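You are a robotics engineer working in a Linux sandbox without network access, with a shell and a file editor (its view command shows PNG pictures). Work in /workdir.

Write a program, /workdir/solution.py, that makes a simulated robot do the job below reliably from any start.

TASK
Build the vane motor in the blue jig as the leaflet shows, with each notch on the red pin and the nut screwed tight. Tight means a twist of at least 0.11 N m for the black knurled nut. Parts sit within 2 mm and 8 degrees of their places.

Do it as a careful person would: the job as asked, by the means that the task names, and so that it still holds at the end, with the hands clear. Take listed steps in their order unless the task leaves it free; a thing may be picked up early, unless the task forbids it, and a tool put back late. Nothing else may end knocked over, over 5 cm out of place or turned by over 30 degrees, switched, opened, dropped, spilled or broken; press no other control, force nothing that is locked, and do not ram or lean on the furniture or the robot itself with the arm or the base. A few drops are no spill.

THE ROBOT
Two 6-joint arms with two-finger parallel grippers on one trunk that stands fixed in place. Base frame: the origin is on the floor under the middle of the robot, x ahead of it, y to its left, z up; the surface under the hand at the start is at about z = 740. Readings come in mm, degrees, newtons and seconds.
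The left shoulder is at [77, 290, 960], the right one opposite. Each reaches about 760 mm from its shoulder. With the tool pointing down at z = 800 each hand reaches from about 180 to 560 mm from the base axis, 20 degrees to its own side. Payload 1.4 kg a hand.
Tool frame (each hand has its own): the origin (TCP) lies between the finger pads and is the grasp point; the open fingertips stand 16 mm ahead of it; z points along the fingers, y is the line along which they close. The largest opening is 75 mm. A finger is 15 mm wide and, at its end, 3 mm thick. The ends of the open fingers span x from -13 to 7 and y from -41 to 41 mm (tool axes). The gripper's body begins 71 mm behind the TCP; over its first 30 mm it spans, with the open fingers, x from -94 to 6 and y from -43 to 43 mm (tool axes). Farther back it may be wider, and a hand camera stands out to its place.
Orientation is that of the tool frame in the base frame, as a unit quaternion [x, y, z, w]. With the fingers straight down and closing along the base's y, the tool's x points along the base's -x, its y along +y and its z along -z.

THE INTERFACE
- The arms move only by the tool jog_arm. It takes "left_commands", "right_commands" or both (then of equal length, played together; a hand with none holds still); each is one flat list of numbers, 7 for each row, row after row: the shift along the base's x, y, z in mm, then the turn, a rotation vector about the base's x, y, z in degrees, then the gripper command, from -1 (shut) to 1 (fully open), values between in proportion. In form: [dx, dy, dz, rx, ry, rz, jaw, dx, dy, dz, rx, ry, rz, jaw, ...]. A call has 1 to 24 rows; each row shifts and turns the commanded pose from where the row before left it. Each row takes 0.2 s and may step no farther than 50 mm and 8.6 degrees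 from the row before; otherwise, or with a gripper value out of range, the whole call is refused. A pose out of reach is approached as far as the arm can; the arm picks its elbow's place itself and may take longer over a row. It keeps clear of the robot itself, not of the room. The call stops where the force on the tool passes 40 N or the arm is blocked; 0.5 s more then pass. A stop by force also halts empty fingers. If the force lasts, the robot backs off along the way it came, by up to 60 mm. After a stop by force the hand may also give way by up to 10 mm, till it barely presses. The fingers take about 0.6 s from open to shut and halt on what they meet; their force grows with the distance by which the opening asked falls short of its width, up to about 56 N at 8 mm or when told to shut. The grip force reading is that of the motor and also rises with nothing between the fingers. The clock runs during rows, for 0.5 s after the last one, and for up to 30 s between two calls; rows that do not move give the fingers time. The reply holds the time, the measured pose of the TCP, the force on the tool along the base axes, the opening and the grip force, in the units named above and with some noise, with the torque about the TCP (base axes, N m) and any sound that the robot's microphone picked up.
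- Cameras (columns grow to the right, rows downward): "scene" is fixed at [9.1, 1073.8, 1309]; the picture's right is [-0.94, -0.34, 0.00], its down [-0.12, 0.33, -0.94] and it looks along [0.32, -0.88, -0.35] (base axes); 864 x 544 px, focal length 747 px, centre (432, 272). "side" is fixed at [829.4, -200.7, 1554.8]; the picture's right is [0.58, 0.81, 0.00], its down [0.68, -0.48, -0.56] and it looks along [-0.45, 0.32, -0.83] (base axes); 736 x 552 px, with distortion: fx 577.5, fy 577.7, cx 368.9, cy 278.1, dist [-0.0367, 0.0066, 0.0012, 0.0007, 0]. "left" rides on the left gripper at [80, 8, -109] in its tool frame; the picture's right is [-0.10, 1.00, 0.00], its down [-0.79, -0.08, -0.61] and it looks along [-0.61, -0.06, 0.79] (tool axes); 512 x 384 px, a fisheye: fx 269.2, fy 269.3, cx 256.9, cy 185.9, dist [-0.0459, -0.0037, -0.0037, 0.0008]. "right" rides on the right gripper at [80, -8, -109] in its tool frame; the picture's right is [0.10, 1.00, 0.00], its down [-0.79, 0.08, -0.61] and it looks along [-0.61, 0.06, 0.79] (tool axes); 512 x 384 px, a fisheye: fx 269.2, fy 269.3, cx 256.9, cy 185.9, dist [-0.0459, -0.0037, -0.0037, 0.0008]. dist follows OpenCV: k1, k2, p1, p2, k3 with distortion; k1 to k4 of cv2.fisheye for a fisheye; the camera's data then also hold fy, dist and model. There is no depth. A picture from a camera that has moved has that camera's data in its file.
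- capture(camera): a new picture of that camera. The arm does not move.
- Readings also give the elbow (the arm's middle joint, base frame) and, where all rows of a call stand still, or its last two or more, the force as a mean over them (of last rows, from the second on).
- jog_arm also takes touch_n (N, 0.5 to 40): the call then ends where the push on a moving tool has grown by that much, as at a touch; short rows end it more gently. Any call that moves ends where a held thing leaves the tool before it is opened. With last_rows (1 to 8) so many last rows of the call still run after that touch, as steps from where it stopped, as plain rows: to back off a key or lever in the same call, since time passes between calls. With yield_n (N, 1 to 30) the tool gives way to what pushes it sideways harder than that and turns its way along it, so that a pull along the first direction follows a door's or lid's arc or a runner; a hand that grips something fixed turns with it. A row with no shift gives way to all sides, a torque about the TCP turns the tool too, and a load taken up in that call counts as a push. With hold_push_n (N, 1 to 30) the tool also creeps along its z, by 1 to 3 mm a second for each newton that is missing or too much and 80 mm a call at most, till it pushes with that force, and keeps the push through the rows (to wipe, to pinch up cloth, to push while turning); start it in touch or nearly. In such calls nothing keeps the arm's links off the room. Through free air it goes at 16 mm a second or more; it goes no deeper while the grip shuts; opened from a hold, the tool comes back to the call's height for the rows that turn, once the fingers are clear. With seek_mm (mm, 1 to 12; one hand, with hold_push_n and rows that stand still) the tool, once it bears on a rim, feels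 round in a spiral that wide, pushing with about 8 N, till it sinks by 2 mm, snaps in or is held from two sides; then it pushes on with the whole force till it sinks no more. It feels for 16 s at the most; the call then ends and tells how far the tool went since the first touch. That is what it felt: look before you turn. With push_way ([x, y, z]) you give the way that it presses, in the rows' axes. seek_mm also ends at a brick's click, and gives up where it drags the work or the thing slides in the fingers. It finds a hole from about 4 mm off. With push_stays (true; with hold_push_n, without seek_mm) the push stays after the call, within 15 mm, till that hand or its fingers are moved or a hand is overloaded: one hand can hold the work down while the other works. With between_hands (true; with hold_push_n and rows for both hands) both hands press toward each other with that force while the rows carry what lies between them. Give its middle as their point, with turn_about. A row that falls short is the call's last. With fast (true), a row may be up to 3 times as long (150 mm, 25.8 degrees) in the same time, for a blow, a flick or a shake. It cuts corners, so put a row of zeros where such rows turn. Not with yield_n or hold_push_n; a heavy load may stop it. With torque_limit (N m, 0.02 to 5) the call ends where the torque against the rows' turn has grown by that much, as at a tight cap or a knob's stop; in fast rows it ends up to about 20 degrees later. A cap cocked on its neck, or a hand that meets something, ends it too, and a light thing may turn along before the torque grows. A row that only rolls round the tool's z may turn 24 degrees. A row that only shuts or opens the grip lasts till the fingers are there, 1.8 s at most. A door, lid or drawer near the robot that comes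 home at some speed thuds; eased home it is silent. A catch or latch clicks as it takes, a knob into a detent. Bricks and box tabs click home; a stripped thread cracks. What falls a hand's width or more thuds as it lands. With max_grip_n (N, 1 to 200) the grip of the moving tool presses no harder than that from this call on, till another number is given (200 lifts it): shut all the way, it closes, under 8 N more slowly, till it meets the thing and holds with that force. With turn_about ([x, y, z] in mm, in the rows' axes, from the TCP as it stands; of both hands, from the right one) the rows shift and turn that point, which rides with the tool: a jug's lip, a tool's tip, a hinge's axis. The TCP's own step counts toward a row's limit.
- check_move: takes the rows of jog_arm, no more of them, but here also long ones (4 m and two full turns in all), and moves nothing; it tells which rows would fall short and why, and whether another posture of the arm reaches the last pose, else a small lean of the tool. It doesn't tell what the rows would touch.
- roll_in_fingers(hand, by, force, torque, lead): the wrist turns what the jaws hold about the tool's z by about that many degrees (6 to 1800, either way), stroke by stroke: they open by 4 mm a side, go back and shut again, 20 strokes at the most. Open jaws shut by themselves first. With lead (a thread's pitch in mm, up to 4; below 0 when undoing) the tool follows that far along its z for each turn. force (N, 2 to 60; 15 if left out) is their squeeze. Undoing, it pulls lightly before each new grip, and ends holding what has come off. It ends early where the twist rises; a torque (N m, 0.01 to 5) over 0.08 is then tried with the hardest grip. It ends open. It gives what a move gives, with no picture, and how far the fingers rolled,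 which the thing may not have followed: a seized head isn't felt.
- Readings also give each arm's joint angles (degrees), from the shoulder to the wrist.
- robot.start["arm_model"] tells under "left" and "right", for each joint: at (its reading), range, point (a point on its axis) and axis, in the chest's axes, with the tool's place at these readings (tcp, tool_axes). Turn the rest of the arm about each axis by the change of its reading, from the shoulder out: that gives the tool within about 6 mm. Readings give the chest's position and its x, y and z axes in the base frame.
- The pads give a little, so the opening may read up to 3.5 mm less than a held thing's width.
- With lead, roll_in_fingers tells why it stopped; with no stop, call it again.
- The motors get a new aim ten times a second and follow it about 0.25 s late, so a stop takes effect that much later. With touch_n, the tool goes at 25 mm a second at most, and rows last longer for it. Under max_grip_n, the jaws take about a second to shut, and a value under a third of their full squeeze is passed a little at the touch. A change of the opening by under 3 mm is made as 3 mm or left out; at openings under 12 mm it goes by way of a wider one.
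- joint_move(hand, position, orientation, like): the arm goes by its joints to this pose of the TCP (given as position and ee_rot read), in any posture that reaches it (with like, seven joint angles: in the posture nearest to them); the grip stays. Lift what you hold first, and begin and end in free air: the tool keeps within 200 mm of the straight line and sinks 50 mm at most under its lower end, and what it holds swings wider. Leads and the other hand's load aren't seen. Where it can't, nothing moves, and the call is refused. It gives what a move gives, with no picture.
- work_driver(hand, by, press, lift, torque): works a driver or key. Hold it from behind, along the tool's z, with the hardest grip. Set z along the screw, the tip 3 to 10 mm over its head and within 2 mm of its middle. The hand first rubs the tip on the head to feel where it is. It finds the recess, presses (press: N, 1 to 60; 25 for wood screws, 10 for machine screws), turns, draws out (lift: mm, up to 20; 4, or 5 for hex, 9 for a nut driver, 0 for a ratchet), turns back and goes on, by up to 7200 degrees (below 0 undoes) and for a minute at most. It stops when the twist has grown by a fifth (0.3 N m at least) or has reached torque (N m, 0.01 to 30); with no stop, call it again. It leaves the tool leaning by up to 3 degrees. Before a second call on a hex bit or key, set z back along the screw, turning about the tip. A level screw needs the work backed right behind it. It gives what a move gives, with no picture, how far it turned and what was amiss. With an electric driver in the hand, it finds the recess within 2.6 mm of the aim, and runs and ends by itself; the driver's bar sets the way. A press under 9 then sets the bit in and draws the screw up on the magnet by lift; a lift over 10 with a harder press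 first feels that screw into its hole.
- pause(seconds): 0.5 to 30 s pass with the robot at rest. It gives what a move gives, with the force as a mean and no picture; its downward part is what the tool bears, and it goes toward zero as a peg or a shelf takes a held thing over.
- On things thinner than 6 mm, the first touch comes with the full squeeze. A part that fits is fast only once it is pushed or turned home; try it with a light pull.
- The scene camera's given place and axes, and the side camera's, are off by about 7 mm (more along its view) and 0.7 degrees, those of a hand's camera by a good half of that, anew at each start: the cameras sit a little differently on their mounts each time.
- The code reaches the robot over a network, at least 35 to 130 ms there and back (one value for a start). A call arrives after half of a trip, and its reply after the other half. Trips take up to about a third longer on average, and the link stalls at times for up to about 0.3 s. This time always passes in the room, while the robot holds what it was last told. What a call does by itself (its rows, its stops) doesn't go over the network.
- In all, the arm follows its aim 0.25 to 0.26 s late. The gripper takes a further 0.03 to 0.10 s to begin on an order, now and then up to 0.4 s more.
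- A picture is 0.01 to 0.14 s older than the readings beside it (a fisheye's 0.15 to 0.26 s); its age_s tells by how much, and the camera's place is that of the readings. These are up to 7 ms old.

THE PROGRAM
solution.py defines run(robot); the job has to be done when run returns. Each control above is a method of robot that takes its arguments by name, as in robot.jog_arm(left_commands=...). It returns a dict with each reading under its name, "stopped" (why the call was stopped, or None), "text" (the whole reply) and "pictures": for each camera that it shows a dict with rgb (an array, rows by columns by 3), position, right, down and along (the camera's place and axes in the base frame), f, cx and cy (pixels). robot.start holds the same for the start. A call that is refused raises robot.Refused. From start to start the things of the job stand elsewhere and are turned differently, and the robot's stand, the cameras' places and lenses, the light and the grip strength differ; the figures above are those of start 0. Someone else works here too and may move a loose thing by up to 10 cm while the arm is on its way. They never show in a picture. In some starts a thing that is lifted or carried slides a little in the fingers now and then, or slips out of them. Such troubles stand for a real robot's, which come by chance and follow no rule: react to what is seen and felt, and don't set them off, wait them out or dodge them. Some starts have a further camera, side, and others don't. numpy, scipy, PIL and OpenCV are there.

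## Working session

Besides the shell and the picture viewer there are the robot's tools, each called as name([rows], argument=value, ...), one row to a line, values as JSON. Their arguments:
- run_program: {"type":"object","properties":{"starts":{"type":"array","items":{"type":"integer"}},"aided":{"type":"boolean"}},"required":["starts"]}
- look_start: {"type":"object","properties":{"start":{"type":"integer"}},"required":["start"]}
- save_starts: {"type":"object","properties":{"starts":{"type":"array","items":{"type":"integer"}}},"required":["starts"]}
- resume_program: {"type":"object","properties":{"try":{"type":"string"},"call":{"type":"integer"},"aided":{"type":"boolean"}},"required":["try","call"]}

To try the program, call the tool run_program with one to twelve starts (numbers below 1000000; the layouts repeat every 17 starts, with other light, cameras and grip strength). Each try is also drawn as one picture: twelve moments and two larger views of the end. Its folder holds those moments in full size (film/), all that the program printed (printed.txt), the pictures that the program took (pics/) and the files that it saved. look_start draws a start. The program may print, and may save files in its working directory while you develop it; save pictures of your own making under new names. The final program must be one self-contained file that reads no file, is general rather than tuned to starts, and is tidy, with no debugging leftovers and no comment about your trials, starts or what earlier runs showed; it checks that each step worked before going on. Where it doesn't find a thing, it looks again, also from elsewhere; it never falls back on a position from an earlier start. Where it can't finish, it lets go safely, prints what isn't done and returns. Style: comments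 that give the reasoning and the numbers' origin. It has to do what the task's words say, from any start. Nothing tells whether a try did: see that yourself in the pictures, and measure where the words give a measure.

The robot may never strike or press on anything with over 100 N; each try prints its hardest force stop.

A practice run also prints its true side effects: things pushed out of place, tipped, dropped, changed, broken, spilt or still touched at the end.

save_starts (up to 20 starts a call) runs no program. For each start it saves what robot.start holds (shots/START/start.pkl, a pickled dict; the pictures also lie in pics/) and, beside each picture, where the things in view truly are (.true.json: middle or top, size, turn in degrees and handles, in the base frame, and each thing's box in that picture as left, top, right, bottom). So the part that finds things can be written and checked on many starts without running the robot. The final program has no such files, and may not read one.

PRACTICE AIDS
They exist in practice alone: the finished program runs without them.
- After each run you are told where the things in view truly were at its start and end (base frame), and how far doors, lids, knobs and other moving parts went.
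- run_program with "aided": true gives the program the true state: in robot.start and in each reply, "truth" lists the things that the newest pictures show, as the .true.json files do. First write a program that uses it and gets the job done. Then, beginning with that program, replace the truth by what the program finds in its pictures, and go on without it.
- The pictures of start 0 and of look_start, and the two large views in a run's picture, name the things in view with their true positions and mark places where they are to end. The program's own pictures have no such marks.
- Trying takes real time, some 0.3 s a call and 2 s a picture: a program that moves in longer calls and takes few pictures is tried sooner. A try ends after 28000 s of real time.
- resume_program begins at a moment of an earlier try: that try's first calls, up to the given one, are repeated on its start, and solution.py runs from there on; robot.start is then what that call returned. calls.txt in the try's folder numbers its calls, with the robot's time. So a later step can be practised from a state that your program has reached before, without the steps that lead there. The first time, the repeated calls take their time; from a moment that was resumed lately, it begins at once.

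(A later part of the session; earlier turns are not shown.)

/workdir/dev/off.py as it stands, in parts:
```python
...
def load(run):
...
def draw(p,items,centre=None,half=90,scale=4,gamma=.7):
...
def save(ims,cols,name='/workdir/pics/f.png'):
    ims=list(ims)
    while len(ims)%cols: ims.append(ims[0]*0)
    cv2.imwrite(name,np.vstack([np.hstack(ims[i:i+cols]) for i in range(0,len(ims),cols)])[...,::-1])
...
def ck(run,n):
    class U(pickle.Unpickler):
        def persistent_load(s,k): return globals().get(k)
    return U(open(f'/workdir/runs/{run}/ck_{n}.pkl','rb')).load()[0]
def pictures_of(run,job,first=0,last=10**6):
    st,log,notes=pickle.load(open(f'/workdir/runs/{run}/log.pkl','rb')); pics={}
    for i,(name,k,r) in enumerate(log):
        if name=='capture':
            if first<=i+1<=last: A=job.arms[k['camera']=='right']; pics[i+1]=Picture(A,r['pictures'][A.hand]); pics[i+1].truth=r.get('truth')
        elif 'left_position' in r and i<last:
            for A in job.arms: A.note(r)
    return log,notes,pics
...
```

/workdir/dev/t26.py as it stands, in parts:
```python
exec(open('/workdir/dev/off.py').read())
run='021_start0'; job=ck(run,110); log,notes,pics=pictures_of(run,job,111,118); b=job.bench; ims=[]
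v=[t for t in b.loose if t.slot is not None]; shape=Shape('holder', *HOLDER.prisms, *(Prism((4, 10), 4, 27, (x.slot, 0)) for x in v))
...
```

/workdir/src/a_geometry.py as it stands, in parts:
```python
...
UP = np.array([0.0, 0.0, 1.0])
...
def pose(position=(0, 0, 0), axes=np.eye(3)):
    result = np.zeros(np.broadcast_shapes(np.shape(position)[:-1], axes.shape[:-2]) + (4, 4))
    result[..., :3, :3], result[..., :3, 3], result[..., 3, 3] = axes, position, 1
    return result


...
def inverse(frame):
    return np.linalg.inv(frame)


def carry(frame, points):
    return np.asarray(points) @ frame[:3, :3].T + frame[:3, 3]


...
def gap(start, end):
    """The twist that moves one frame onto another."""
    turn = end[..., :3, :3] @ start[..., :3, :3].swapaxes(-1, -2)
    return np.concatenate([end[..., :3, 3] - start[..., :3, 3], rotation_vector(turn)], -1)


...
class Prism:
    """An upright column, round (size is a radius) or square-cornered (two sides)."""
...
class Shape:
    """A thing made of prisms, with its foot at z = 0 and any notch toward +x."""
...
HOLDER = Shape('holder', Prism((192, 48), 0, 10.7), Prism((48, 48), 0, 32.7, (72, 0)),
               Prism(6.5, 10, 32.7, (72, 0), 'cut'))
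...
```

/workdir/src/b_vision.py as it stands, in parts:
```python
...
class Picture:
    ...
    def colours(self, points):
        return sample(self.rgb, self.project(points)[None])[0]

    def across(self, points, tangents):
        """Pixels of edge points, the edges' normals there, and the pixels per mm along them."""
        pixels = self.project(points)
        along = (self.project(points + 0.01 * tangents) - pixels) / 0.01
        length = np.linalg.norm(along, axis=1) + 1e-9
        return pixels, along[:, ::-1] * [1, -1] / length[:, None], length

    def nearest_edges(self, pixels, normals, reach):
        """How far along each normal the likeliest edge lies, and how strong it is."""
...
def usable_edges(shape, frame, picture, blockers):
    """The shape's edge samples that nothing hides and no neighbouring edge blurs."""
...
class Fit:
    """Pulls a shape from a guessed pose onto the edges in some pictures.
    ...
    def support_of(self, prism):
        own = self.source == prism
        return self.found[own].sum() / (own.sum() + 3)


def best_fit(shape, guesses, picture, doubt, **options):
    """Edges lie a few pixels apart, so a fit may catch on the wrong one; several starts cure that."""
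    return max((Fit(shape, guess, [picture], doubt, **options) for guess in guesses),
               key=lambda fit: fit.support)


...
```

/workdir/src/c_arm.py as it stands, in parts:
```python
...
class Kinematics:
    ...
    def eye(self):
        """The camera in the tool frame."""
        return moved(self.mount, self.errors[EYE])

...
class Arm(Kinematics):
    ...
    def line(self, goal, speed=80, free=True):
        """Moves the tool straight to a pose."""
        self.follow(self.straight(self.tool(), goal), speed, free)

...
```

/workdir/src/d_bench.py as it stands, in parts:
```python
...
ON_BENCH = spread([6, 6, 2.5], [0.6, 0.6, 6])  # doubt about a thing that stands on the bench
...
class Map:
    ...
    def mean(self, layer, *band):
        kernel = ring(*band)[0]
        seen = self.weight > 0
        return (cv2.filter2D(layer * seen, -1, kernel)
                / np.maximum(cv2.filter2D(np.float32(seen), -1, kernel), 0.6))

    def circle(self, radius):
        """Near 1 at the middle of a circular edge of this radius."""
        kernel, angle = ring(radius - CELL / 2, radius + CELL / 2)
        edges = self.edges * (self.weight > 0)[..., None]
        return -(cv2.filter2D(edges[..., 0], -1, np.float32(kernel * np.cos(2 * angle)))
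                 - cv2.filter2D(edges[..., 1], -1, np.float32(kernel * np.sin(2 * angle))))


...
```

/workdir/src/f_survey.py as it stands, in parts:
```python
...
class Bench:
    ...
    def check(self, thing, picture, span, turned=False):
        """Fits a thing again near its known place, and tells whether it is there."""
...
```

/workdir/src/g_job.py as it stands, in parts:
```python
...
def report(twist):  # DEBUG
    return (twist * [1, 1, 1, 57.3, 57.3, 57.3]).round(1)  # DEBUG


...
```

View /workdir/pics/f.png

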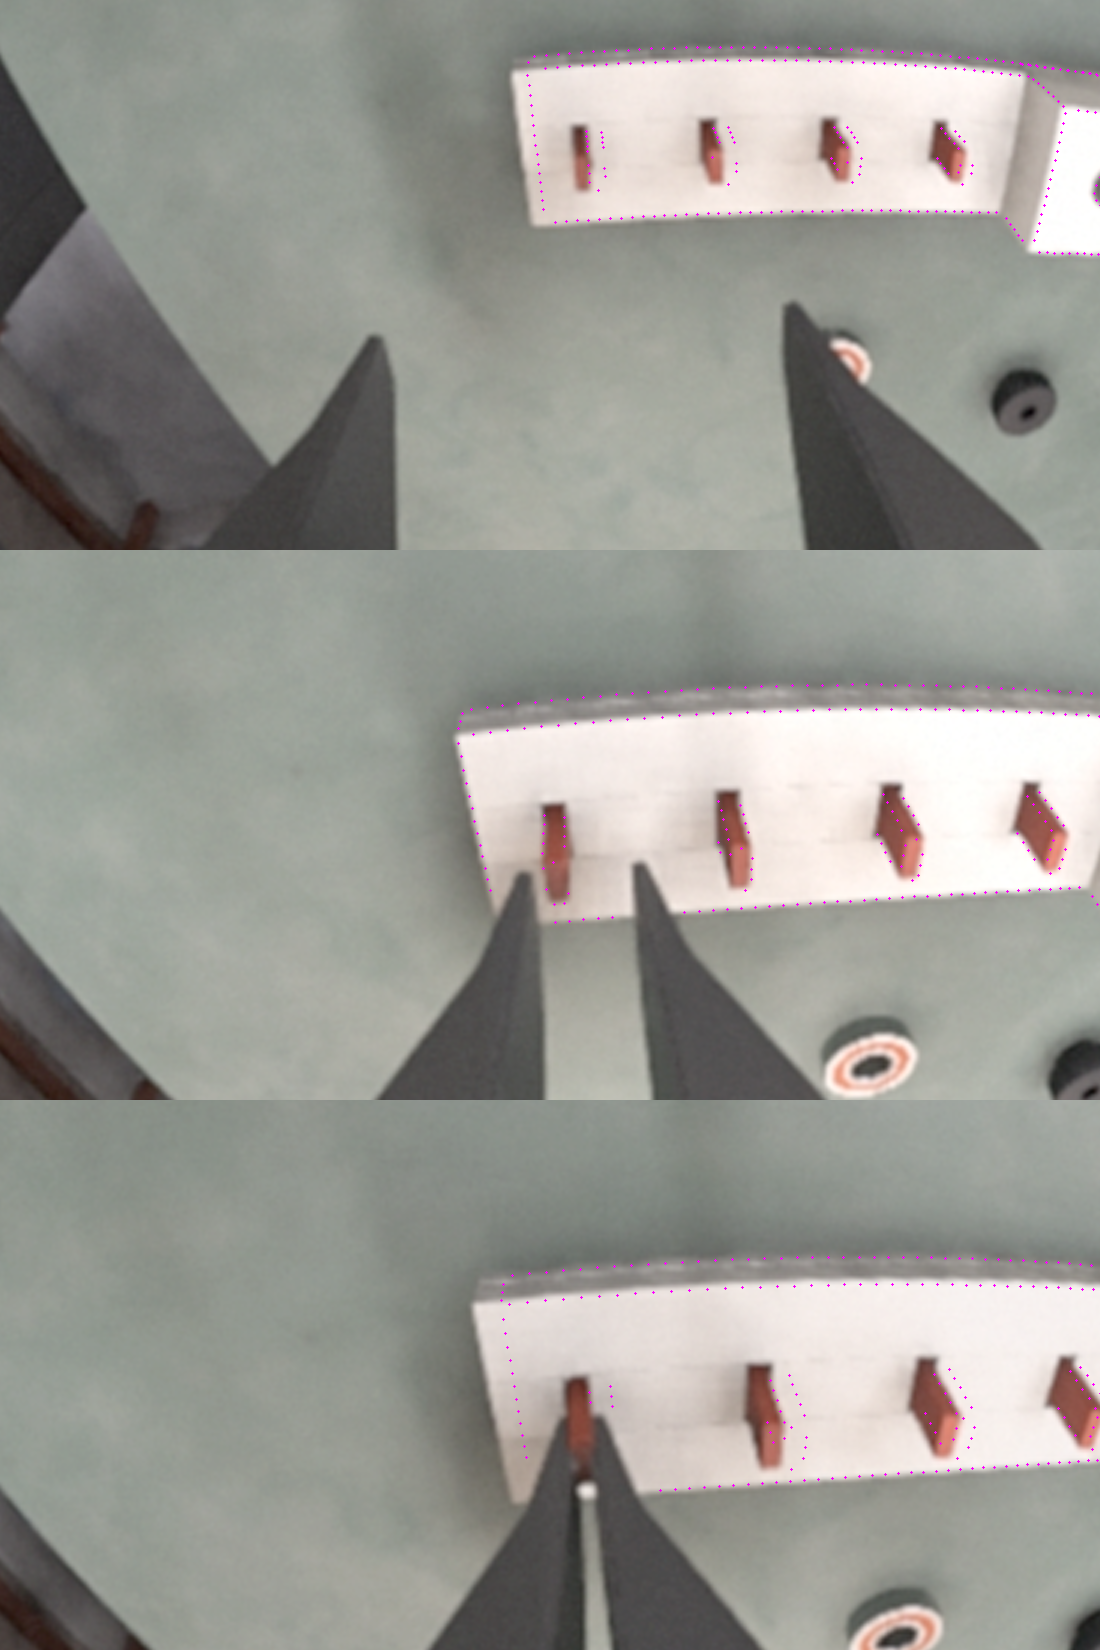

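```bash
cd /workdir && cat > dev/t27.py <<'E'
exec(open('/workdir/dev/off.py').read())
run='021_start0'; job=ck(run,110); log,notes,pics=pictures_of(run,job,111,118); b=job.bench; ims=[]
v=[t for t in b.loose if t.slot is not None]; shape=Shape('holder', *HOLDER.prisms, *(Prism((4, 10), 4, 27, (x.slot, 0)) for x in v))
for (c,p),span in zip(pics.items(),(16,5,4)):
    b.check(b.holder,p,span,span==16); f0=b.holder.frame
    for dz in (-3,0,3):
      for dx in (-6,-3,0,3,6):
        t=time.time(); f=Fit(shape,f0@pose((dx,0,dz)),[p],ON_BENCH)
        print(c,dx,dz,round(f.support,2),report(gap(np.eye(4),inverse(f0)@f.frame)),[round(f.support_of(k),2) for k in range(7)],round(time.time()-t,2))
E
python3 dev/t27.py
```

```text
   check holder 674 0.75 [ 2.8 -6.5  2.3 -0.6  0.7 -0.7] z 742.3
113 -6 -3 0.94 [-3.5  1.2  2.5 -0.3 -0.4  0.5] [np.float64(0.98), np.float64(0.98), np.float64(0.91), np.float64(0.83), np.float64(0.59), np.float64(0.69), np.float64(0.65)] 0.09
113 -3 -3 0.94 [-3.5  1.2  2.5 -0.3 -0.4  0.5] [np.float64(0.98), np.float64(0.98), np.float64(0.91), np.float64(0.83), np.float64(0.59), np.float64(0.69), np.float64(0.65)] 0.09
113 0 -3 0.94 [-3.5  1.2  2.5 -0.3 -0.4  0.5] [np.float64(0.98), np.float64(0.98), np.float64(0.91), np.float64(0.83), np.float64(0.59), np.float64(0.69), np.float64(0.65)] 0.1
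113 3 -3 0.76 [ 0.1 -0.  -0.  -0.7  0.6 -0. ] [np.float64(0.9), np.float64(0.7), np.float64(0.72), np.float64(0.73), np.float64(0.32), np.float64(0.42), np.float64(0.14)] 0.09
113 6 -3 0.66 [ 3.4  0.6  1.1 -0.5  0.2  0.2] [np.float64(0.89), np.float64(0.59), np.float64(0.12), np.float64(0.41), np.float64(0.03), np.float64(0.11), np.float64(0.32)] 0.1
113 -6 0 0.94 [-3.5  1.3  2.6 -0.3 -0.4  0.5] [np.float64(0.98), np.float64(0.98), np.float64(0.91), np.float64(0.8), np.float64(0.59), np.float64(0.69), np.float64(0.65)] 0.09
113 -3 0 0.94 [-3.5  1.3  2.6 -0.3 -0.4  0.5] [np.float64(0.98), np.float64(0.98), np.float64(0.91), np.float64(0.85), np.float64(0.59), np.float64(0.69), np.float64(0.65)] 0.1
113 0 0 0.8 [-2.   0.4  1.  -0.6 -0.3  0.4] [np.float64(0.91), np.float64(0.98), np.float64(0.91), np.float64(0.05), np.float64(0.04), np.float64(0.08), np.float64(0.54)] 0.09
113 3 0 0.76 [ 0.1  0.1  0.1 -0.7  0.7 -0. ] [np.float64(0.9), np.float64(0.7), np.float64(0.72), np.float64(0.73), np.float64(0.32), np.float64(0.44), np.float64(0.16)] 0.1
113 6 0 0.65 [ 3.7  0.7  1.3 -0.5  0.2  0.2] [np.float64(0.88), np.float64(0.57), np.float64(0.16), np.float64(0.24), np.float64(0.14), np.float64(0.08), np.float64(0.43)] 0.09
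113 -6 3 0.94 [-3.5  1.3  2.6 -0.2 -0.3  0.5] [np.float64(0.98), np.float64(0.98), np.float64(0.91), np.float64(0.83), np.float64(0.59), np.float64(0.69), np.float64(0.65)] 0.1
113 -3 3 0.94 [-3.5  1.3  2.6 -0.2 -0.3  0.5] [np.float64(0.98), np.float64(0.98), np.float64(0.91), np.float64(0.83), np.float64(0.59), np.float64(0.69), np.float64(0.65)] 0.1
113 0 3 0.74 [-0.2  0.1  0.3 -0.7  0.7 -0. ] [np.float64(0.9), np.float64(0.7), np.float64(0.78), np.float64(0.73), np.float64(0.25), np.float64(0.19), np.float64(0.11)] 0.09
113 3 3 0.76 [ 0.   0.1  0.2 -0.7  0.7 -0.1] [np.float64(0.9), np.float64(0.7), np.float64(0.69), np.float64(0.74), np.float64(0.32), np.float64(0.44), np.float64(0.21)] 0.09
113 6 3 0.67 [ 4.5  0.6  1.2 -0.5  0.2  0.2] [np.float64(0.88), np.float64(0.58), np.float64(0.19), np.float64(0.27), np.float64(0.17), np.float64(0.23), np.float64(0.56)] 0.09
   check holder 693 0.75 [-6.6  2.7 -0.7 -0.2 -0.1  0.5] z 741.6
115 -6 -3 0.62 [-4.8 -1.6 -2.  -0.9 -0.2 -0.1] [np.float64(0.83), np.float64(0.55), np.float64(0.12), np.float64(0.5), np.float64(0.38), np.float64(0.14), np.float64(0.22)] 0.09
115 -3 -3 0.51 [-2.3 -0.1 -0.2 -0.3 -1.3  0.7] [np.float64(0.67), np.float64(0.43), np.float64(0.34), np.float64(0.04), np.float64(0.34), np.float64(0.35), np.float64(0.2)] 0.09
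115 0 -3 0.75 [ 0.  -0.  -0.  -0.2 -0.1  0. ] [np.float64(0.69), np.float64(0.79), np.float64(0.91), np.float64(0.66), np.float64(0.76), np.float64(0.76), np.float64(0.77)] 0.09
115 3 -3 0.68 [ 4.3 -2.3 -2.9 -1.1 -0.1 -0.3] [np.float64(0.85), np.float64(0.66), np.float64(0.78), np.float64(0.54), np.float64(0.41), np.float64(0.07), np.float64(0.16)] 0.09
115 6 -3 0.69 [ 4.4 -2.2 -2.8 -1.1  0.  -0.3] [np.float64(0.85), np.float64(0.63), np.float64(0.78), np.float64(0.57), np.float64(0.49), np.float64(0.16), np.float64(0.25)] 0.09
115 -6 0 0.62 [-4.8 -1.5 -1.9 -0.9 -0.2 -0.1] [np.float64(0.83), np.float64(0.56), np.float64(0.16), np.float64(0.5), np.float64(0.38), np.float64(0.16), np.float64(0.22)] 0.08
115 -3 0 0.75 [-0.  -0.  -0.  -0.2 -0.1  0. ] [np.float64(0.69), np.float64(0.78), np.float64(0.91), np.float64(0.66), np.float64(0.76), np.float64(0.76), np.float64(0.77)] 0.09
115 0 0 0.75 [ 0.  -0.  -0.  -0.2 -0.1  0. ] [np.float64(0.69), np.float64(0.78), np.float64(0.91), np.float64(0.66), np.float64(0.76), np.float64(0.76), np.float64(0.77)] 0.09
115 3 0 0.68 [ 4.3 -2.1 -2.7 -1.1  0.1 -0.3] [np.float64(0.85), np.float64(0.64), np.float64(0.75), np.float64(0.52), np.float64(0.48), np.float64(0.11), np.float64(0.25)] 0.1
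115 6 0 0.68 [ 4.4 -2.  -2.6 -1.   0.1 -0.3] [np.float64(0.85), np.float64(0.63), np.float64(0.72), np.float64(0.5), np.float64(0.48), np.float64(0.27), np.float64(0.2)] 0.09
115 -6 3 0.49 [-3.9  0.9  1.   0.3 -0.9  0.6] [np.float64(0.62), np.float64(0.43), np.float64(0.28), np.float64(0.42), np.float64(0.35), np.float64(0.32), np.float64(0.11)] 0.09
115 -3 3 0.75 [-0.   0.   0.  -0.2 -0.1 -0. ] [np.float64(0.68), np.float64(0.78), np.float64(0.91), np.float64(0.66), np.float64(0.76), np.float64(0.76), np.float64(0.77)] 0.09
115 0 3 0.75 [-0.   0.   0.  -0.2 -0.1  0. ] [np.float64(0.68), np.float64(0.79), np.float64(0.91), np.float64(0.66), np.float64(0.76), np.float64(0.76), np.float64(0.77)] 0.09
115 3 3 0.69 [ 4.3 -2.  -2.5 -1.   0.1 -0.3] [np.float64(0.84), np.float64(0.63), np.float64(0.72), np.float64(0.57), np.float64(0.48), np.float64(0.27), np.float64(0.23)] 0.09
115 6 3 0.65 [ 4.6 -1.5 -1.8 -0.9  0.  -0.3] [np.float64(0.8), np.float64(0.63), np.float64(0.19), np.float64(0.56), np.float64(0.42), np.float64(0.33), np.float64(0.39)] 0.09
   check holder 672 0.69 [ 2.9 -3.2 -0.2 -1.3 -0.1 -0.2] z 741.5
118 -6 -3 0.64 [-5.  -0.5 -0.6 -1.5 -1.   0.4] [np.float64(0.87), np.float64(0.56), np.float64(0.12), np.float64(0.54), np.float64(0.28), np.float64(0.18), np.float64(0.24)] 0.09
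118 -3 -3 0.74 [-4.3  2.3  2.6 -0.4 -0.6  0.4] [np.float64(0.67), np.float64(0.75), np.float64(0.91), np.float64(0.36), np.float64(0.75), np.float64(0.87), np.float64(0.76)] 0.08
118 0 -3 0.69 [ 0.  -0.1 -0.1 -1.3 -0.4  0. ] [np.float64(0.78), np.float64(0.78), np.float64(0.91), np.float64(0.64), np.float64(0.46), np.float64(0.04), np.float64(0.15)] 0.09
118 3 -3 0.7 [ 0.1 -0.  -0.  -1.3 -0.4  0. ] [np.float64(0.8), np.float64(0.75), np.float64(0.91), np.float64(0.64), np.float64(0.6), np.float64(0.11), np.float64(0.15)] 0.08
118 6 -3 0.67 [ 1.4 -0.2 -0.3 -1.4 -0.3 -0. ] [np.float64(0.82), np.float64(0.64), np.float64(0.66), np.float64(0.32), np.float64(0.28), np.float64(0.33), np.float64(0.33)] 0.09
118 -6 0 0.74 [-4.3  2.3  2.6 -0.4 -0.6  0.4] [np.float64(0.68), np.float64(0.76), np.float64(0.91), np.float64(0.36), np.float64(0.75), np.float64(0.84), np.float64(0.76)] 0.08
118 -3 0 0.74 [-4.3  2.3  2.6 -0.4 -0.6  0.4] [np.float64(0.67), np.float64(0.76), np.float64(0.91), np.float64(0.36), np.float64(0.75), np.float64(0.84), np.float64(0.74)] 0.08
118 0 0 0.69 [-0.  -0.  -0.  -1.3 -0.4  0. ] [np.float64(0.79), np.float64(0.77), np.float64(0.91), np.float64(0.64), np.float64(0.46), np.float64(0.04), np.float64(0.15)] 0.08
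118 3 0 0.7 [ 0.1  0.   0.  -1.3 -0.3 -0. ] [np.float64(0.8), np.float64(0.75), np.float64(0.91), np.float64(0.64), np.float64(0.6), np.float64(0.11), np.float64(0.15)] 0.08
118 6 0 0.59 [ 4.2  0.3  0.4 -1.2 -0.2 -0.1] [np.float64(0.79), np.float64(0.59), np.float64(0.22), np.float64(0.34), np.float64(0.26), np.float64(0.09), np.float64(0.26)] 0.09
118 -6 3 0.74 [-4.3  2.3  2.6 -0.4 -0.6  0.4] [np.float64(0.67), np.float64(0.75), np.float64(0.91), np.float64(0.36), np.float64(0.75), np.float64(0.87), np.float64(0.74)] 0.08
118 -3 3 0.74 [-4.3  2.3  2.6 -0.4 -0.6  0.4] [np.float64(0.67), np.float64(0.76), np.float64(0.91), np.float64(0.36), np.float64(0.72), np.float64(0.87), np.float64(0.74)] 0.08
118 0 3 0.69 [-0.1 -0.   0.  -1.3 -0.4 -0. ] [np.float64(0.78), np.float64(0.77), np.float64(0.91), np.float64(0.64), np.float64(0.46), np.float64(0.02), np.float64(0.13)] 0.07
118 3 3 0.66 [ 0.7  0.   0.  -1.3 -0.2 -0.1] [np.float64(0.81), np.float64(0.63), np.float64(0.81), np.float64(0.06), np.float64(0.29), np.float64(0.4), np.float64(0.22)] 0.08
118 6 3 0.58 [ 5.4  0.4  0.5 -1.2 -0.1 -0.2] [np.float64(0.77), np.float64(0.58), np.float64(0.16), np.float64(0.34), np.float64(0.09), np.float64(0.13), np.float64(0.38)] 0.08
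```

```bash
cd /workdir && cat >> dev/off.py <<'E'
def drawfit(p,shape,frame,box=(0,0,512,280),scale=3,blockers=(),gamma=.8):
    x0,y0,x1,y1=box
    im=cv2.resize(((p.rgb[y0:y1,x0:x1]/255)**gamma*255).astype(np.uint8),None,fx=scale,fy=scale,interpolation=cv2.INTER_CUBIC)
    P,T,S=usable_edges(shape,frame,p,blockers); px,n,_=p.across(carry(frame,P),T@frame[:3,:3].T); off,st=p.nearest_edges(px,n,3)
    c=lambda u:tuple(int(v) for v in np.round((u-[x0,y0]+.5)*scale-.5))
    for u,nn,o,s in zip(px,n,off,st):
        if s>0: cv2.line(im,c(u),c(u+nn*o*3),(0,0,255),1)
        cv2.circle(im,c(u),1,(0,200,0) if s>0 and abs(o)<.8 else (255,0,255),-1)
    return im
E
cat > dev/t27.py <<'E'
exec(open('/workdir/dev/off.py').read())
run='021_start0'; job=ck(run,110); log,notes,pics=pictures_of(run,job,111,118); b=job.bench; ims=[]
v=[t for t in b.loose if t.slot is not None]; shape=Shape('holder', *HOLDER.prisms, *(Prism((4, 10), 4, 27, (x.slot, 0)) for x in v))
for (c,p),span in zip(pics.items(),(16,5,4)):
    b.check(b.holder,p,span,span==16); f0=b.holder.frame
    f=best_fit(shape,[f0@pose((dx,0,0)) for dx in (-6,-3,0,3)],p,ON_BENCH)
    ims.append(drawfit(p,shape,f.frame,(170,50,512,210),4))
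    print(p.lens['dist'],p.lens['f'],p.lens['age_s'])
save(ims[1:],1)
E
python3 dev/t27.py
```

```text
   check holder 674 0.75 [ 2.8 -6.5  2.3 -0.6  0.7 -0.7] z 742.3
[-0.05 -0.   -0.    0.  ] 269.2 0.177
   check holder 693 0.75 [-6.6  2.7 -0.7 -0.2 -0.1  0.5] z 741.6
[-0.05 -0.   -0.    0.  ] 269.2 0.196
   check holder 672 0.69 [ 2.9 -3.2 -0.2 -1.3 -0.1 -0.2] z 741.5
[-0.05 -0.   -0.    0.  ] 269.2 0.184
```

View /workdir/pics/f.png

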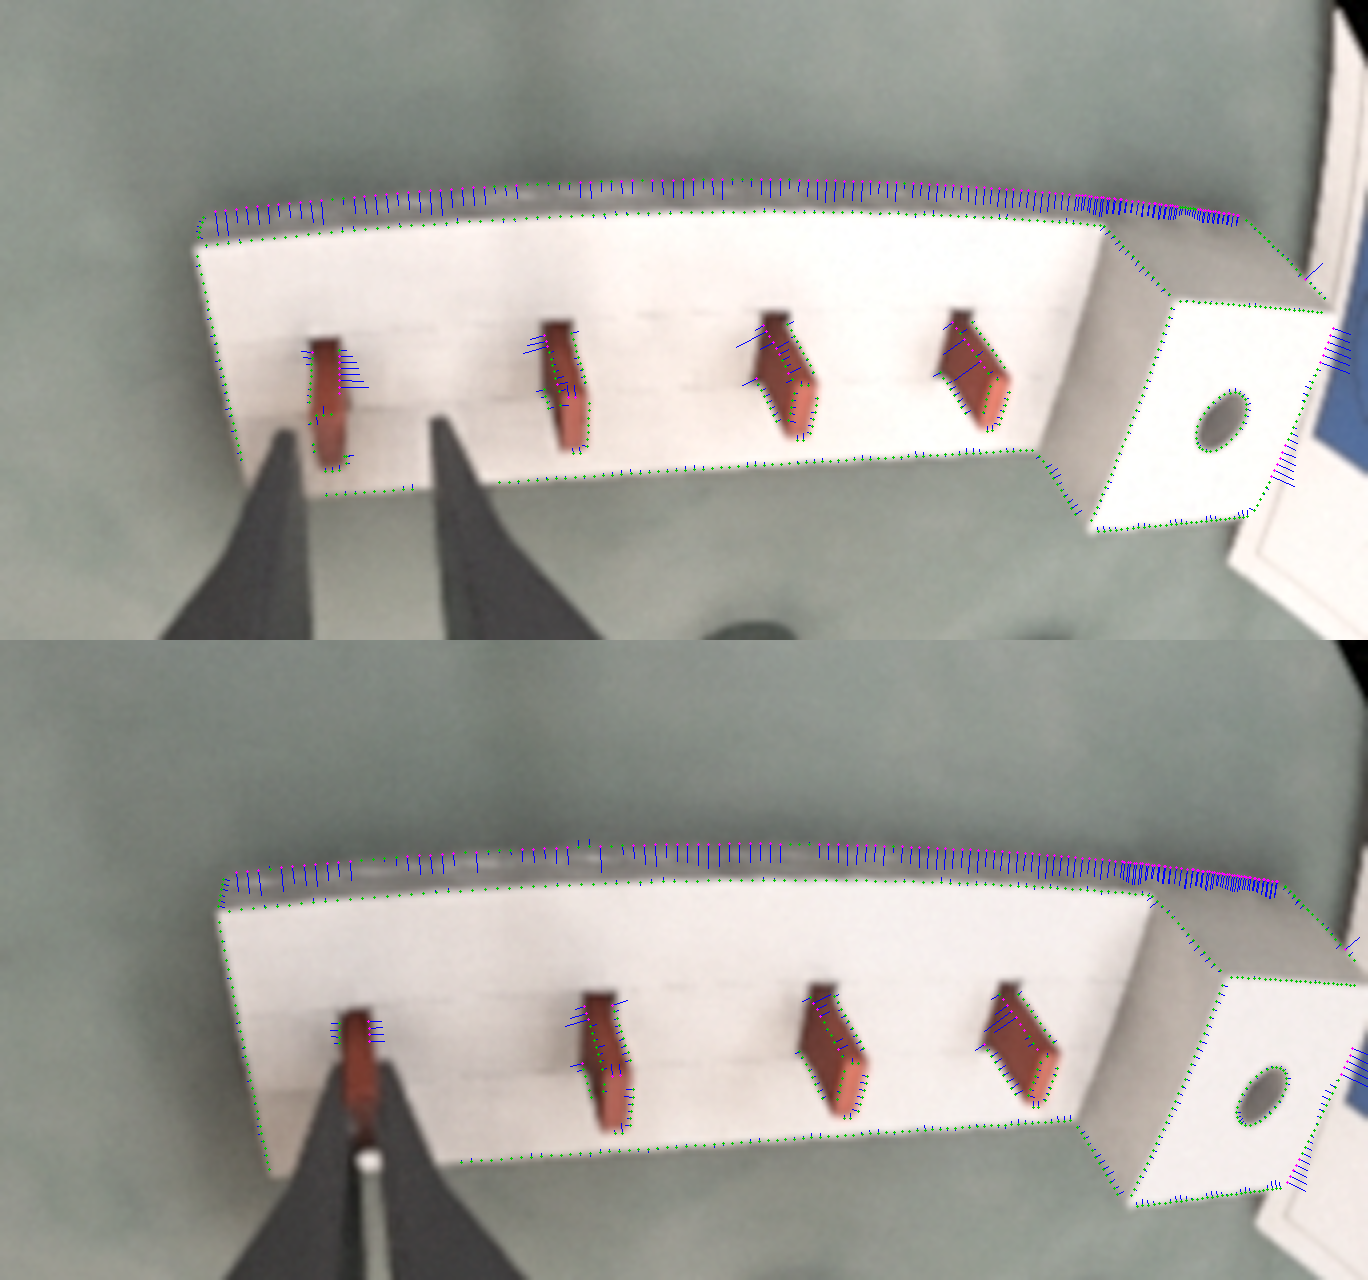

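```bash
cd /workdir && cut -c1-170 runs/024_start5/trace.txt | grep -v '^   jig' | tail -36; for r in 021_start0 021_start5; do awk '/^== bearing/{p=1} /^== (lower|nut)/{p=0} p' runs/$r/trace.txt | grep -v -E 'check (nut|lower|upper|holder|cyl|rot)' | cut -c1-120 | head -40; done
```

```text
2 call 253 nut 104 0.71 5.5 [(825.0, -49.0)] hand [-0.3 -0.9  4.9 -0.1  0.5 -0.2]
    at 178.2 234 [ 2.5 -1.4  5.8] F [4.0, -3.0, 0.5] T 0.11 25.4 27.0 None []
    at 233.5 234 [ 3.3 -3.5  5.1] F [2.4, -2.0, 0.1] T 0.03 25.4 26.8 None []
3 call 261 nut 101 0.68 5.1 [(824.0, 80.0)] hand [-0.1  0.2  4.1  0.2  0.1 -0.3]
    at 178.3 234 [ 2.9 -1.6  5.1] F [3.5, -0.5, 0.3] T 0.05 25.4 30.1 None []
    at 233.2 234 [ 3.6 -4.2  4.4] F [3.2, -2.8, -0.5] T 0.08 25.4 30.6 None []
4 call 269 nut 102 0.64 3.9 [(823.0, -155.0)] hand [ 1.2 -0.1  3.2 -0.5 -0.2 -0. ]
    at 178.3 234 [ 1.4 -1.3  4.5] F [5.7, -3.3, 0.8] T 0.09 25.7 30.0 None []
    at 233.5 234 [ 2.8 -2.2  3.4] F [1.3, 0.9, 0.0] T 0.04 25.7 30.5 None []
5 call 277 nut 101 0.64 3.1 [(823.0, -29.0)] hand [-0.6 -0.   3.1  0.3 -0.1  0.2]
    at 178.1 234 [ 3.1 -1.4  4.4] F [5.2, -3.8, 1.7] T 0.07 25.9 26.4 None []
    at 233.3 234 [ 3.6 -3.6  3.1] F [2.7, -2.0, 1.6] T 0.06 25.9 25.9 None []
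6 call 285 nut 100 0.67 2.2 [(822.0, 98.0)] hand [-0.8  0.2  1.5 -0.3  0.1  0.1]
    at 178.1 234 [ 3.7 -1.5  2.4] F [6.6, -3.9, 0.4] T 0.06 25.7 26.4 None []
    at 233.4 234 [ 4.2 -4.4  1.2] F [-0.3, -0.3, 0.2] T 0.05 25.4 26.0 None []
7 call 293 nut 102 0.67 2.0 [(821.0, -133.0)] hand [ 1.   1.3  0.1 -0.   0.2 -0. ]
    at 177.8 234 [ 2.5 -1.3  1.7] F [6.6, -2.2, 1.0] T 0.09 25.4 27.8 None []
    at 232.9 234 [ 3.4 -3.1  0.7] F [2.7, -2.2, 0.1] T 0.06 25.4 27.6 None []
8 call 301 nut 102 0.64 1.8 [(786.0, -93.0), (820.0, -6.0)] hand [-0.9 -0.9  0.8 -0.2  0.4 -0.5]
    at 178.2 234 [ 5.1 -1.8  1.8] F [6.5, -3.5, 0.8] T 0.11 25.9 26.3 None []
    at 232.9 234 [ 4.3 -4.7  0.8] F [3.2, -1.8, 0.4] T 0.04 25.9 26.0 None []
9 call 309 nut 101 0.68 -0.0 [(786.0, -93.0), (819.0, 120.0)] hand [-0.4 -0.  -0.3  0.3 -0.7 -0. ]
    at 61.8 234 [0.6 0.5 0.5] F [3.8, -0.2, 1.1] T -0.08 25.7 30.0 stopped in row 10 (left hand): the torque grew by the amount asked; the commanded pose is now the measu
10 call 315 nut 105 0.75 0.0 [(786.0, -93.0), (819.0, 62.0)] hand [ 0.8  0.9 -0.1  0.1  0.3 -0.1]
    at 22.2 40 [ 3.2 -1.1 -1.2] F [-4.4, 1.5, 0.3] T 0.23 25.2 27.2 None []
    at 38.5 40 [ 1.6 -0.3 -1.1] F [-2.2, 1.4, 0.6] T 0.25 25.9 30.1 None []
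11 call 322 nut 100 0.64 -0.4 [(786.0, -94.0), (819.0, 54.0)] hand [-1.4  0.7  0.  -0.1 -0.1  0. ]
    at 22.2 40 [ 2.1 -0.9 -0.8] F [-3.3, 1.9, 0.5] T 0.26 25.2 27.3 None []
    at 38.3 40 [ 0.7 -0.  -0.9] F [-3.9, 2.6, 0.3] T 0.26 25.9 30.3 None []
12 call 329 nut 101 0.6 -0.5 [(786.0, -94.0), (819.0, 54.0)] hand [-0.2  0.4 -0.5  0.1 -0.3 -0.2]
    at 21.8 40 [ 2.7 -1.3 -1.2] F [-5.4, 2.0, 0.1] T 0.31 25.0 47.7 None []
    at 37.4 40 [ 1.4 -0.8 -1.2] F [-3.0, 2.2, 1.5] T 0.41 25.7 50.9 None []
13 call 336 nut 101 0.62 0.1 [(786.0, -94.0), (819.0, 54.0)] hand [-0.5  0.5  0.1  0.3 -0.  -0. ]
    at 21.5 40 [ 2.2 -1.1 -0.5] F [-3.5, 0.7, 1.1] T 0.31 25.0 50.9 None []
    at 37.3 40 [ 1.4 -1.  -0.4] F [-3.5, 2.3, 1.7] T 0.44 25.7 50.9 None []
14 call 343 nut 106 0.7 0.7 [(786.0, -94.0), (819.0, 54.0)] hand [ 0.1  1.1 -0.3 -0.2  0.6 -0.1]
== bearing call 34 left (0, 1.0) cost 0.1 at [326. -10.] to [493. 100. 760.] yaws [-6, 84]
   check bearing 223 0.91 [-3.4 -2.1  0.6 -0.   0.  -0. ] z 740.6
   check bearing 188 0.83 [ 0.1 -1.3  0.9 -0.1 -0.1  0. ] z 741.6
   at [-0.6  1.4 -0.5] [ 0.2  0.1 -0.1]
   gripped 26.7 56.3
   held 151 0.76 [-0.6 -0.1 -0.   0.   0.4  0. ] total [-0.9 -0.1 -0.5  0.1  0.1  0.1]
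   held 159 0.84 [-0.1  0.1 -0.2  0.  -1.2  0. ] total [-1.1 -0.  -0.7  0.1 -1.1  0.1]
   jig 555 0.94 [-0.6 -1.1 -0.5  0.1 -0.1  0.1] tilt 0.19
   held 159 0.68 [ 0.1 -0.   0.2  0.1 -0.5  0. ] total [-1.  -0.1 -0.5  0.2 -1.6  0.1]
   jig 580 0.94 [-0.3 -0.5  0.3 -0.1  0.1 -0. ] tilt 0.08
  over 4 [ 1.4 -1.7  9.1 -0.4 -0.7 -0. ] [0. 0.] 
  peck [-1.1  1.4  1.6  0.6 -0.2 -0.1] [-4.8, 2.5, 3.0]
   held 158 0.69 [ 0.2 -0.1  0.3  0.1  0.7  0. ] total [-0.8 -0.2 -0.3  0.3 -0.9  0.1]
   jig 563 0.93 [-0.9 -0.3 -0.6  0.1  0.1 -0.1] tilt 0.13
   jig 676 0.91 [ 0.3 -0.4  1.   0.  -0.   0. ] tilt 0.14
  placed 176 0.65 [-0.2  0.1 -0.2 -1.3 -0.3  0. ] [([500.0, 99.0, 767.0], -158.0, 7)]
== bearing call 233 right (30, 3.5) cost 3.1 at [ 496. -143.] to [493. 100. 804.] yaws [-48, 42]
   check bearing 222 0.89 [-0.3  2.  -2.7  0.   0.  -0. ] z 737.3
   check bearing 214 0.73 [ 1.3 -0.4 -0.3 -0.1  0.1  0. ] z 737.0
   at [ 0.5 -0.6  0.3] [-0.1  0.3  0.1]
   gripped 26.7 56.1
   held 167 0.74 [-2.   0.1  0.1  0.1  0.2 -0.3] total [-1.6  0.1  0.6 -0.1  0.1 -0. ]
   held 166 0.92 [-0.3  0.  -0.5  0.  -1.2 -0.1] total [-1.9  0.1  0.1 -0.1 -1.2 -0.1]
   jig 333 0.9 [-1.3  2.1  0.3  0.3  0.   0.2] tilt 0.32
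   held 166 0.9 [ 0.1  0.  -0.2 -0.   0.2  0.1] total [-1.8  0.1 -0.1 -0.1 -1.   0. ]
   jig 347 0.86 [-0.5  0.9 -0.2  0.1 -0.1  0.1] tilt 0.45
  over 6.5 [ 1.4 -1.6 13.1  0.1 -0.1  0. ] [0. 0.] 
  peck [-0.9 -1.7  4.8  0.8  0.6 -0.2] [-8.6, -6.8, 0.7]
   held 169 0.87 [ 0.  -0.  -0.3  0.  -1.6 -0. ] total [-1.7  0.1 -0.4 -0.1 -2.6 -0. ]
   jig 380 0.89 [ 1.1 -1.6 -0.5 -0.  -0.  -0.3] tilt 0.42
  over 6.5 [ 0.5 -0.5  5.6 -0.4 -0.5  0.1] [-0.25  0.25] 
  peck [ 0.2 -0.6  5.9 -0.3 -0.3 -0. ] [-4.4, -3.6, 1.2]
   held 169 0.87 [ 0.   0.  -0.1 -0.  -0.2  0. ] total [-1.7  0.1 -0.5 -0.1 -2.8  0. ]
   jig 386 0.88 [ 0.1 -0.2  0.3 -0.1  0.   0. ] tilt 0.36
  over 6.5 [ 0.2 -0.4  5.6 -0.5 -0.6 -0.1] [-0.25  0.5 ] 
  peck [ 0.8 -1.1  5.2 -0.8 -0.8  0. ] [-3.3, -2.1, 1.7]
   held 169 0.87 [ 0.1 -0.  -0.2 -0.  -0.3  0.1] total [-1.6  0.1 -0.7 -0.2 -3.1  0.1]
   jig 384 0.89 [ 0.2 -0.2  0.2 -0.1  0.1 -0.1] tilt 0.29
  over 6.5 [ 0.9 -0.6  5.1 -1.1 -1.2  0.1] [-0.5  0.5] 
  peck [ 0.1 -0.4  5.6 -1.1 -1.1 -0. ] [1.1, 0.3, 3.2]
== bearing call 34 left (0, 1.0) cost 0.1 at [269. -47.] to [390. 107. 760.] yaws [-6, 85]
   check bearing 222 0.94 [ 1.5 -4.3  1.2 -0.  -0.  -0. ] z 741.2
   check bearing 222 0.92 [ 2.2 -3.4  0.1 -0.   0.  -0. ] z 740.1
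   check bearing 194 0.84 [-0.6 -0.1  3.5 -0.  -0.2 -0. ] z 743.6
   at [-0.4 -0.5  0.8] [ 0.   0.  -0.1]
   gripped 26.2 49.9
   held 160 0.82 [-0.7 -0.  -0.3 -0.1 -0.5 -0. ] total [-0.7 -0.   0.9 -0.1 -0.5  0. ]
   held 161 0.93 [-0.1 -0.  -0.2 -0.2 -0.4 -0. ] total [-0.9 -0.1  0.7 -0.3 -0.9  0. ]
   jig 568 0.92 [ 0.  -1.2  1.   0.  -0.2  0.3] tilt 0.18
   held 158 0.86 [ 0.1 -0.  -0.2 -0.1 -0.4 -0. ] total [-0.8 -0.1  0.5 -0.4 -1.3  0. ]
   jig 578 0.88 [-0.6 -0.1  0.8 -0.1 -0.   0. ] tilt 0.19
  over 4 [-0.9  0.4  9.5 -0.  -0.3  0.2] [0. 0.] 
  peck [-0.3  1.   0.1  0.3 -0.9 -0.2] [-1.7, 0.4, 4.1]
   held 158 0.78 [ 0.2 -0.  -0.1  0.   0.3 -0. ] total [-0.5 -0.1  0.4 -0.4 -1.1  0. ]
   jig 562 0.92 [-0.8 -1.  -0.3 -0.2  0.1 -0.3] tilt 0.27
   jig 697 0.89 [ 0.3 -0.5  0.4  0.2 -0.1 -0. ] tilt 0.21
  placed 179 0.85 [-0.4  0.2  0.5  0.1  0.1  0. ] [([400.0, 100.0, 765.0], 128.0, 0)]
== bearing call 202 left (0, 1.0) cost 0.1 at [ 280. -114.] to [390. 107. 804.] yaws [-168, -77]
   check bearing 222 0.69 [ 2.4  0.6  0.1  0.  -0.  -0. ] z 741.3
   check bearing 197 0.82 [ 0.2  1.   2.3  0.1  0.1 -0. ] z 743.6
   at [-0.4 -0.6 -0.9] [0.3 0.2 0. ]
   gripped 26.6 51.0
   held 163 0.75 [-0.6 -0.1 -0.3  0.1 -0.3  0. ] total [-0.2 -0.1 -0.9 -0.1 -0.2 -0. ]
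   held 164 0.86 [-0.1 -0.1 -0.  -0.   0.1 -0. ] total [-0.3 -0.2 -0.9 -0.1 -0.1 -0. ]
   jig 364 0.81 [ 0.9  1.1  2.  -0.  -0.2  0.3] tilt 0.2
   held 163 0.72 [ 0.1  0.  -0.1 -0.  -0.4  0. ] total [-0.2 -0.1 -1.  -0.1 -0.6 -0. ]
   jig 370 0.85 [ 0.1 -0.4 -0.5 -0.3  0.1  0.1] tilt 0.32
  over 6.5 [ 1.4  0.  11.2 -0.2  0.1  0.1] [0. 0.] 
  peck [-0.7  1.   2.9  0.5  0.3 -0.1] [-2.8, 0.8, 3.2]
   held 162 0.65 [-0.1 -0.  -0.1 -0.  -0.7 -0. ] total [-0.3 -0.2 -1.1 -0.2 -1.2 -0. ]
   jig 368 0.83 [-0.6 -0.1  0.7 -0.2 -0.1 -0.1] tilt 0.51
   jig 372 0.82 [ 0.1 -0.1 -0.1  0.5  0.1 -0.2] tilt 0.08
  placed 152 0.73 [-0.2 -0.3 -0.8  0.5  0.1  0. ] [([400.0, 100.0, 807.0], 81.0, 0), ([400.0, 100.0, 765.0], 128.0, 0)]
```

```bash
cd /workdir && awk '/^== bearing call 233/{p=1} /^== nut/{p=0} p' runs/021_start0/trace.txt | grep -E 'over|lower|placed|!!|==' | cut -c1-130 | head -50; cat dev/t25.py
```

```text
== bearing call 233 right (30, 3.5) cost 3.1 at [ 496. -143.] to [493. 100. 804.] yaws [-48, 42]
  over 6.5 [ 1.4 -1.6 13.1  0.1 -0.1  0. ] [0. 0.] 
  over 6.5 [ 0.5 -0.5  5.6 -0.4 -0.5  0.1] [-0.25  0.25] 
  over 6.5 [ 0.2 -0.4  5.6 -0.5 -0.6 -0.1] [-0.25  0.5 ] 
  over 6.5 [ 0.9 -0.6  5.1 -1.1 -1.2  0.1] [-0.5  0.5] 
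  over 6.5 [ 0.2 -0.   5.7 -0.9 -1.1 -0. ] [-0.75  0.5 ] 
  over 6.5 [ 1.9 -2.   2.7 -1.2 -1.6  0.2] [-0.75  0.5 ] askew
  over 6.5 [-0.7 -0.6  6.  -0.1 -0.2 -0.1] [-0.75  0.5 ] 
  over 6.5 [ 1.5 -1.2  2.8 -0.4 -1.   0.2] [-0.75  0.5 ] 
  over 6.5 [-0.1 -0.4  5.5 -0.8 -1.1  0.2] [-0.5   0.75] 
  over 6.5 [ 0.1  0.5  5.7 -0.9 -1.4  0.4] [-1.    0.25] 
  lower [ 2.7 -0.4  2.7 -1.  -1.3  0.2] [-4.9, -5.5, 0.9]
  over 3.1 [ 1.4 -1.7  2.9 -1.5 -1.7  0.1] [0. 0.] 
  over 3.1 [ 1.6 -1.5  3.  -1.8 -2.1  0. ] [0. 0.] 
  over 3.1 [ 1.9 -2.   2.9 -2.5 -2.6 -0.1] [0. 0.] askew
  over 3.1 [ 2.7 -3.2  4.1 -1.4 -1.5  0.3] [0. 0.] askew
  over 3.1 [ 0.4 -1.6 11.1  2.3  1.7 -0.4] [0. 0.] 
  over 3.1 [ 2.2 -1.9  3.   2.8  1.5  0.1] [0. 0.] 
  over 3.1 [ 2.1 -2.5  2.9  2.7  1.4 -0.1] [0. 0.] 
  over 3.1 [ 0.3 -0.2  6.1  2.5  1.2  0.2] [-0.5   0.25] 
  over 3.1 [ 1.8 -1.8  3.4  1.9  0.6  0.2] [-0.5   0.25] 
  over 3.1 [ 1.9 -1.9  3.3  1.9  0.7 -0.1] [-0.5   0.25] 
  over 3.1 [ 0.  -0.6  5.8  1.8  0.7 -0. ] [-0.5  0.5] 
  over 3.1 [ 0.1  0.4  5.6  1.  -0.2  0.2] [-1.  0.] 
  over 3.1 [-0.9 -0.9  5.9 -0.  -0.4  0.2] [-0.75  0.5 ] 
  over 3.1 [ 0.3 -0.6  5.2 -0.1 -1.  -0.1] [-0.75  0.5 ] 
!! the bearing does not go in
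== bearing call 299 left (0, 1.0) cost 0.1 at [350.   2.] to [493. 100. 804.] yaws [-156, -114]
  over 6.5 [ 0.4  0.5 12.9  0.3  0.   0.1] [0. 0.] 
  lower [-0.3 -1.1  5.3 -0.3  0.2  0.3] [5.3, -4.6, 3.1]
  over 4.3 [ 0.1 -0.8  5.2  0.3  0.9  0.3] [0.   0.25] 
  over 4.3 [-0.9  0.6  3.7  1.3  1.8 -0.1] [0.25 0.25] askew
  over 4.3 [ 0.5 -0.4  6.8  0.5  0.5  0.3] [0.25 0.25] 
  over 4.3 [-0.4  0.6  4.   1.3  1.2  0. ] [0.75 0.25] 
  over 4.3 [-0.8  1.   2.5  1.3  1.5  0.1] [0.75 0.25] 
  over 4.3 [1.5 0.5 5.1 1.4 1.7 0. ] [0.5 0. ] 
  placed 166 0.91 [ 0.  -0.1 -1.1  0.8 -0.2  0. ] [([500.0, 100.0, 807.0], 35.0, 0), ([500.0, 100.0, 765.0], -158.0, 0)]
"""t25.py RUN CK call..: crops round the tips with jig and held model"""
exec(open('/workdir/dev/off.py').read())
run=sys.argv[1]; job=ck(run,int(sys.argv[2])); calls=[int(c) for c in sys.argv[3:]]; log,notes,pics=pictures_of(run,job,min(calls),max(calls)+3); h=job.hand
ims=[]
for c in calls:
    c=min(k for k in pics if k>=c); p=pics[c]; N=[n for n in notes if n[1]==c and n[0] in('held','jig')]; items=[]
    for n in N:
        if n[0]=='held': items.append((h.shape,p.camera@n[4 if h.shape is VANE else 3]))
        else:
            J=p.camera@n[3]; items.append((JIG,J,job.bench.stack(J)))
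            if job.bench.built: t=job.bench.stack(J)[2 if h.shape is VANE else -1]; items.append((t.shape,t.frame))
    im=draw(p,items,carry(p.tool,[0,0,22]),64,4); cv2.putText(im,str(c),(5,20),0,.7,(255,255,0),2); ims.append(im)
    print(c,[(t['name'][:8],t['centre'],t['yaw'],t['tilt']) for t in p.truth or [] if t['name'].split()[-1] in h.shape.name and t['centre'][2]>770])
save(ims,3)
```

```bash
cd /workdir && cat > dev/t28.py <<'E'
exec(open('/workdir/dev/off.py').read())
ims=[]
for run in sys.argv[1:]:
    cks=sorted(int(re.findall(r'ck_(\d+)',f)[0]) for f in glob.glob(f'/workdir/runs/{run}/ck_*'))
    st,log,notes=pickle.load(open(f'/workdir/runs/{run}/log.pkl','rb'))
    for n in notes:
        if n[0]=='placed' and n[2]=='vane':
            job=ck(run,min(c for c in cks if c>=n[1])); h=job.hand; p=pictures_of(run,job,n[1],n[1])[2][n[1]]
            home=h.jig@h.place
            P=carry(home,[[x,y,23] for x in(-2,0,2,4) for y in(-1,1)]); c=p.colours(P)
            Q=carry(home,[[x,y,23] for x in(-2,0,2) for y in(-5,5)]); d=p.colours(Q)
            print(n[1],c[:,0]/c[:,1],d[:,0]/d[:,1],c.mean(0))
            im=draw(p,[],home[:3,3]+UP*23,45,4)
            ims.append(im)
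save(ims,4)
E
python3 dev/t28.py 021_start0 021_start5
```

```text
166 [1.04 1.03 1.03 1.05 1.03 1.06 1.03 1.07] [1.01 1.05 1.   1.04 1.01 1.03] [127.29 122.   123.14]
181 [1.   1.   1.06 1.1  1.67 1.8  2.   2.  ] [1.01 1.01 1.01 1.   1.02 1.  ] [125.92  93.69  94.38]
197 [2.37 2.31 2.41 2.11 2.44 1.95 2.1  1.73] [0.99 1.04 0.97 1.02 0.95 1.  ] [68.72 30.87 25.71]
211 [1.79 1.92 1.78 1.93 1.73 1.83 1.8  1.85] [0.98 0.97 0.98 0.97 0.99 0.97] [117.02  63.82  59.42]
121 [1.6  1.51 1.13 1.   0.99 0.97 0.97 0.97] [0.97 0.96 0.98 0.97 0.97 0.98] [148.85 136.31 139.7 ]
135 [2.09 1.56 1.3  1.06 0.92 0.92 0.92 0.91] [0.94 0.93 0.93 0.92 0.92 0.91] [92.34 76.33 80.04]
152 [1.98 2.12 1.24 1.17 0.95 0.96 0.94 0.95] [0.97 0.94 0.97 0.97 0.98 0.96] [82.85 66.43 67.23]
167 [1.84 1.72 1.98 1.86 2.   1.86 1.96 1.8 ] [0.95 0.96 0.95 0.95 0.95 0.96] [139.32  74.11  65.82]
```

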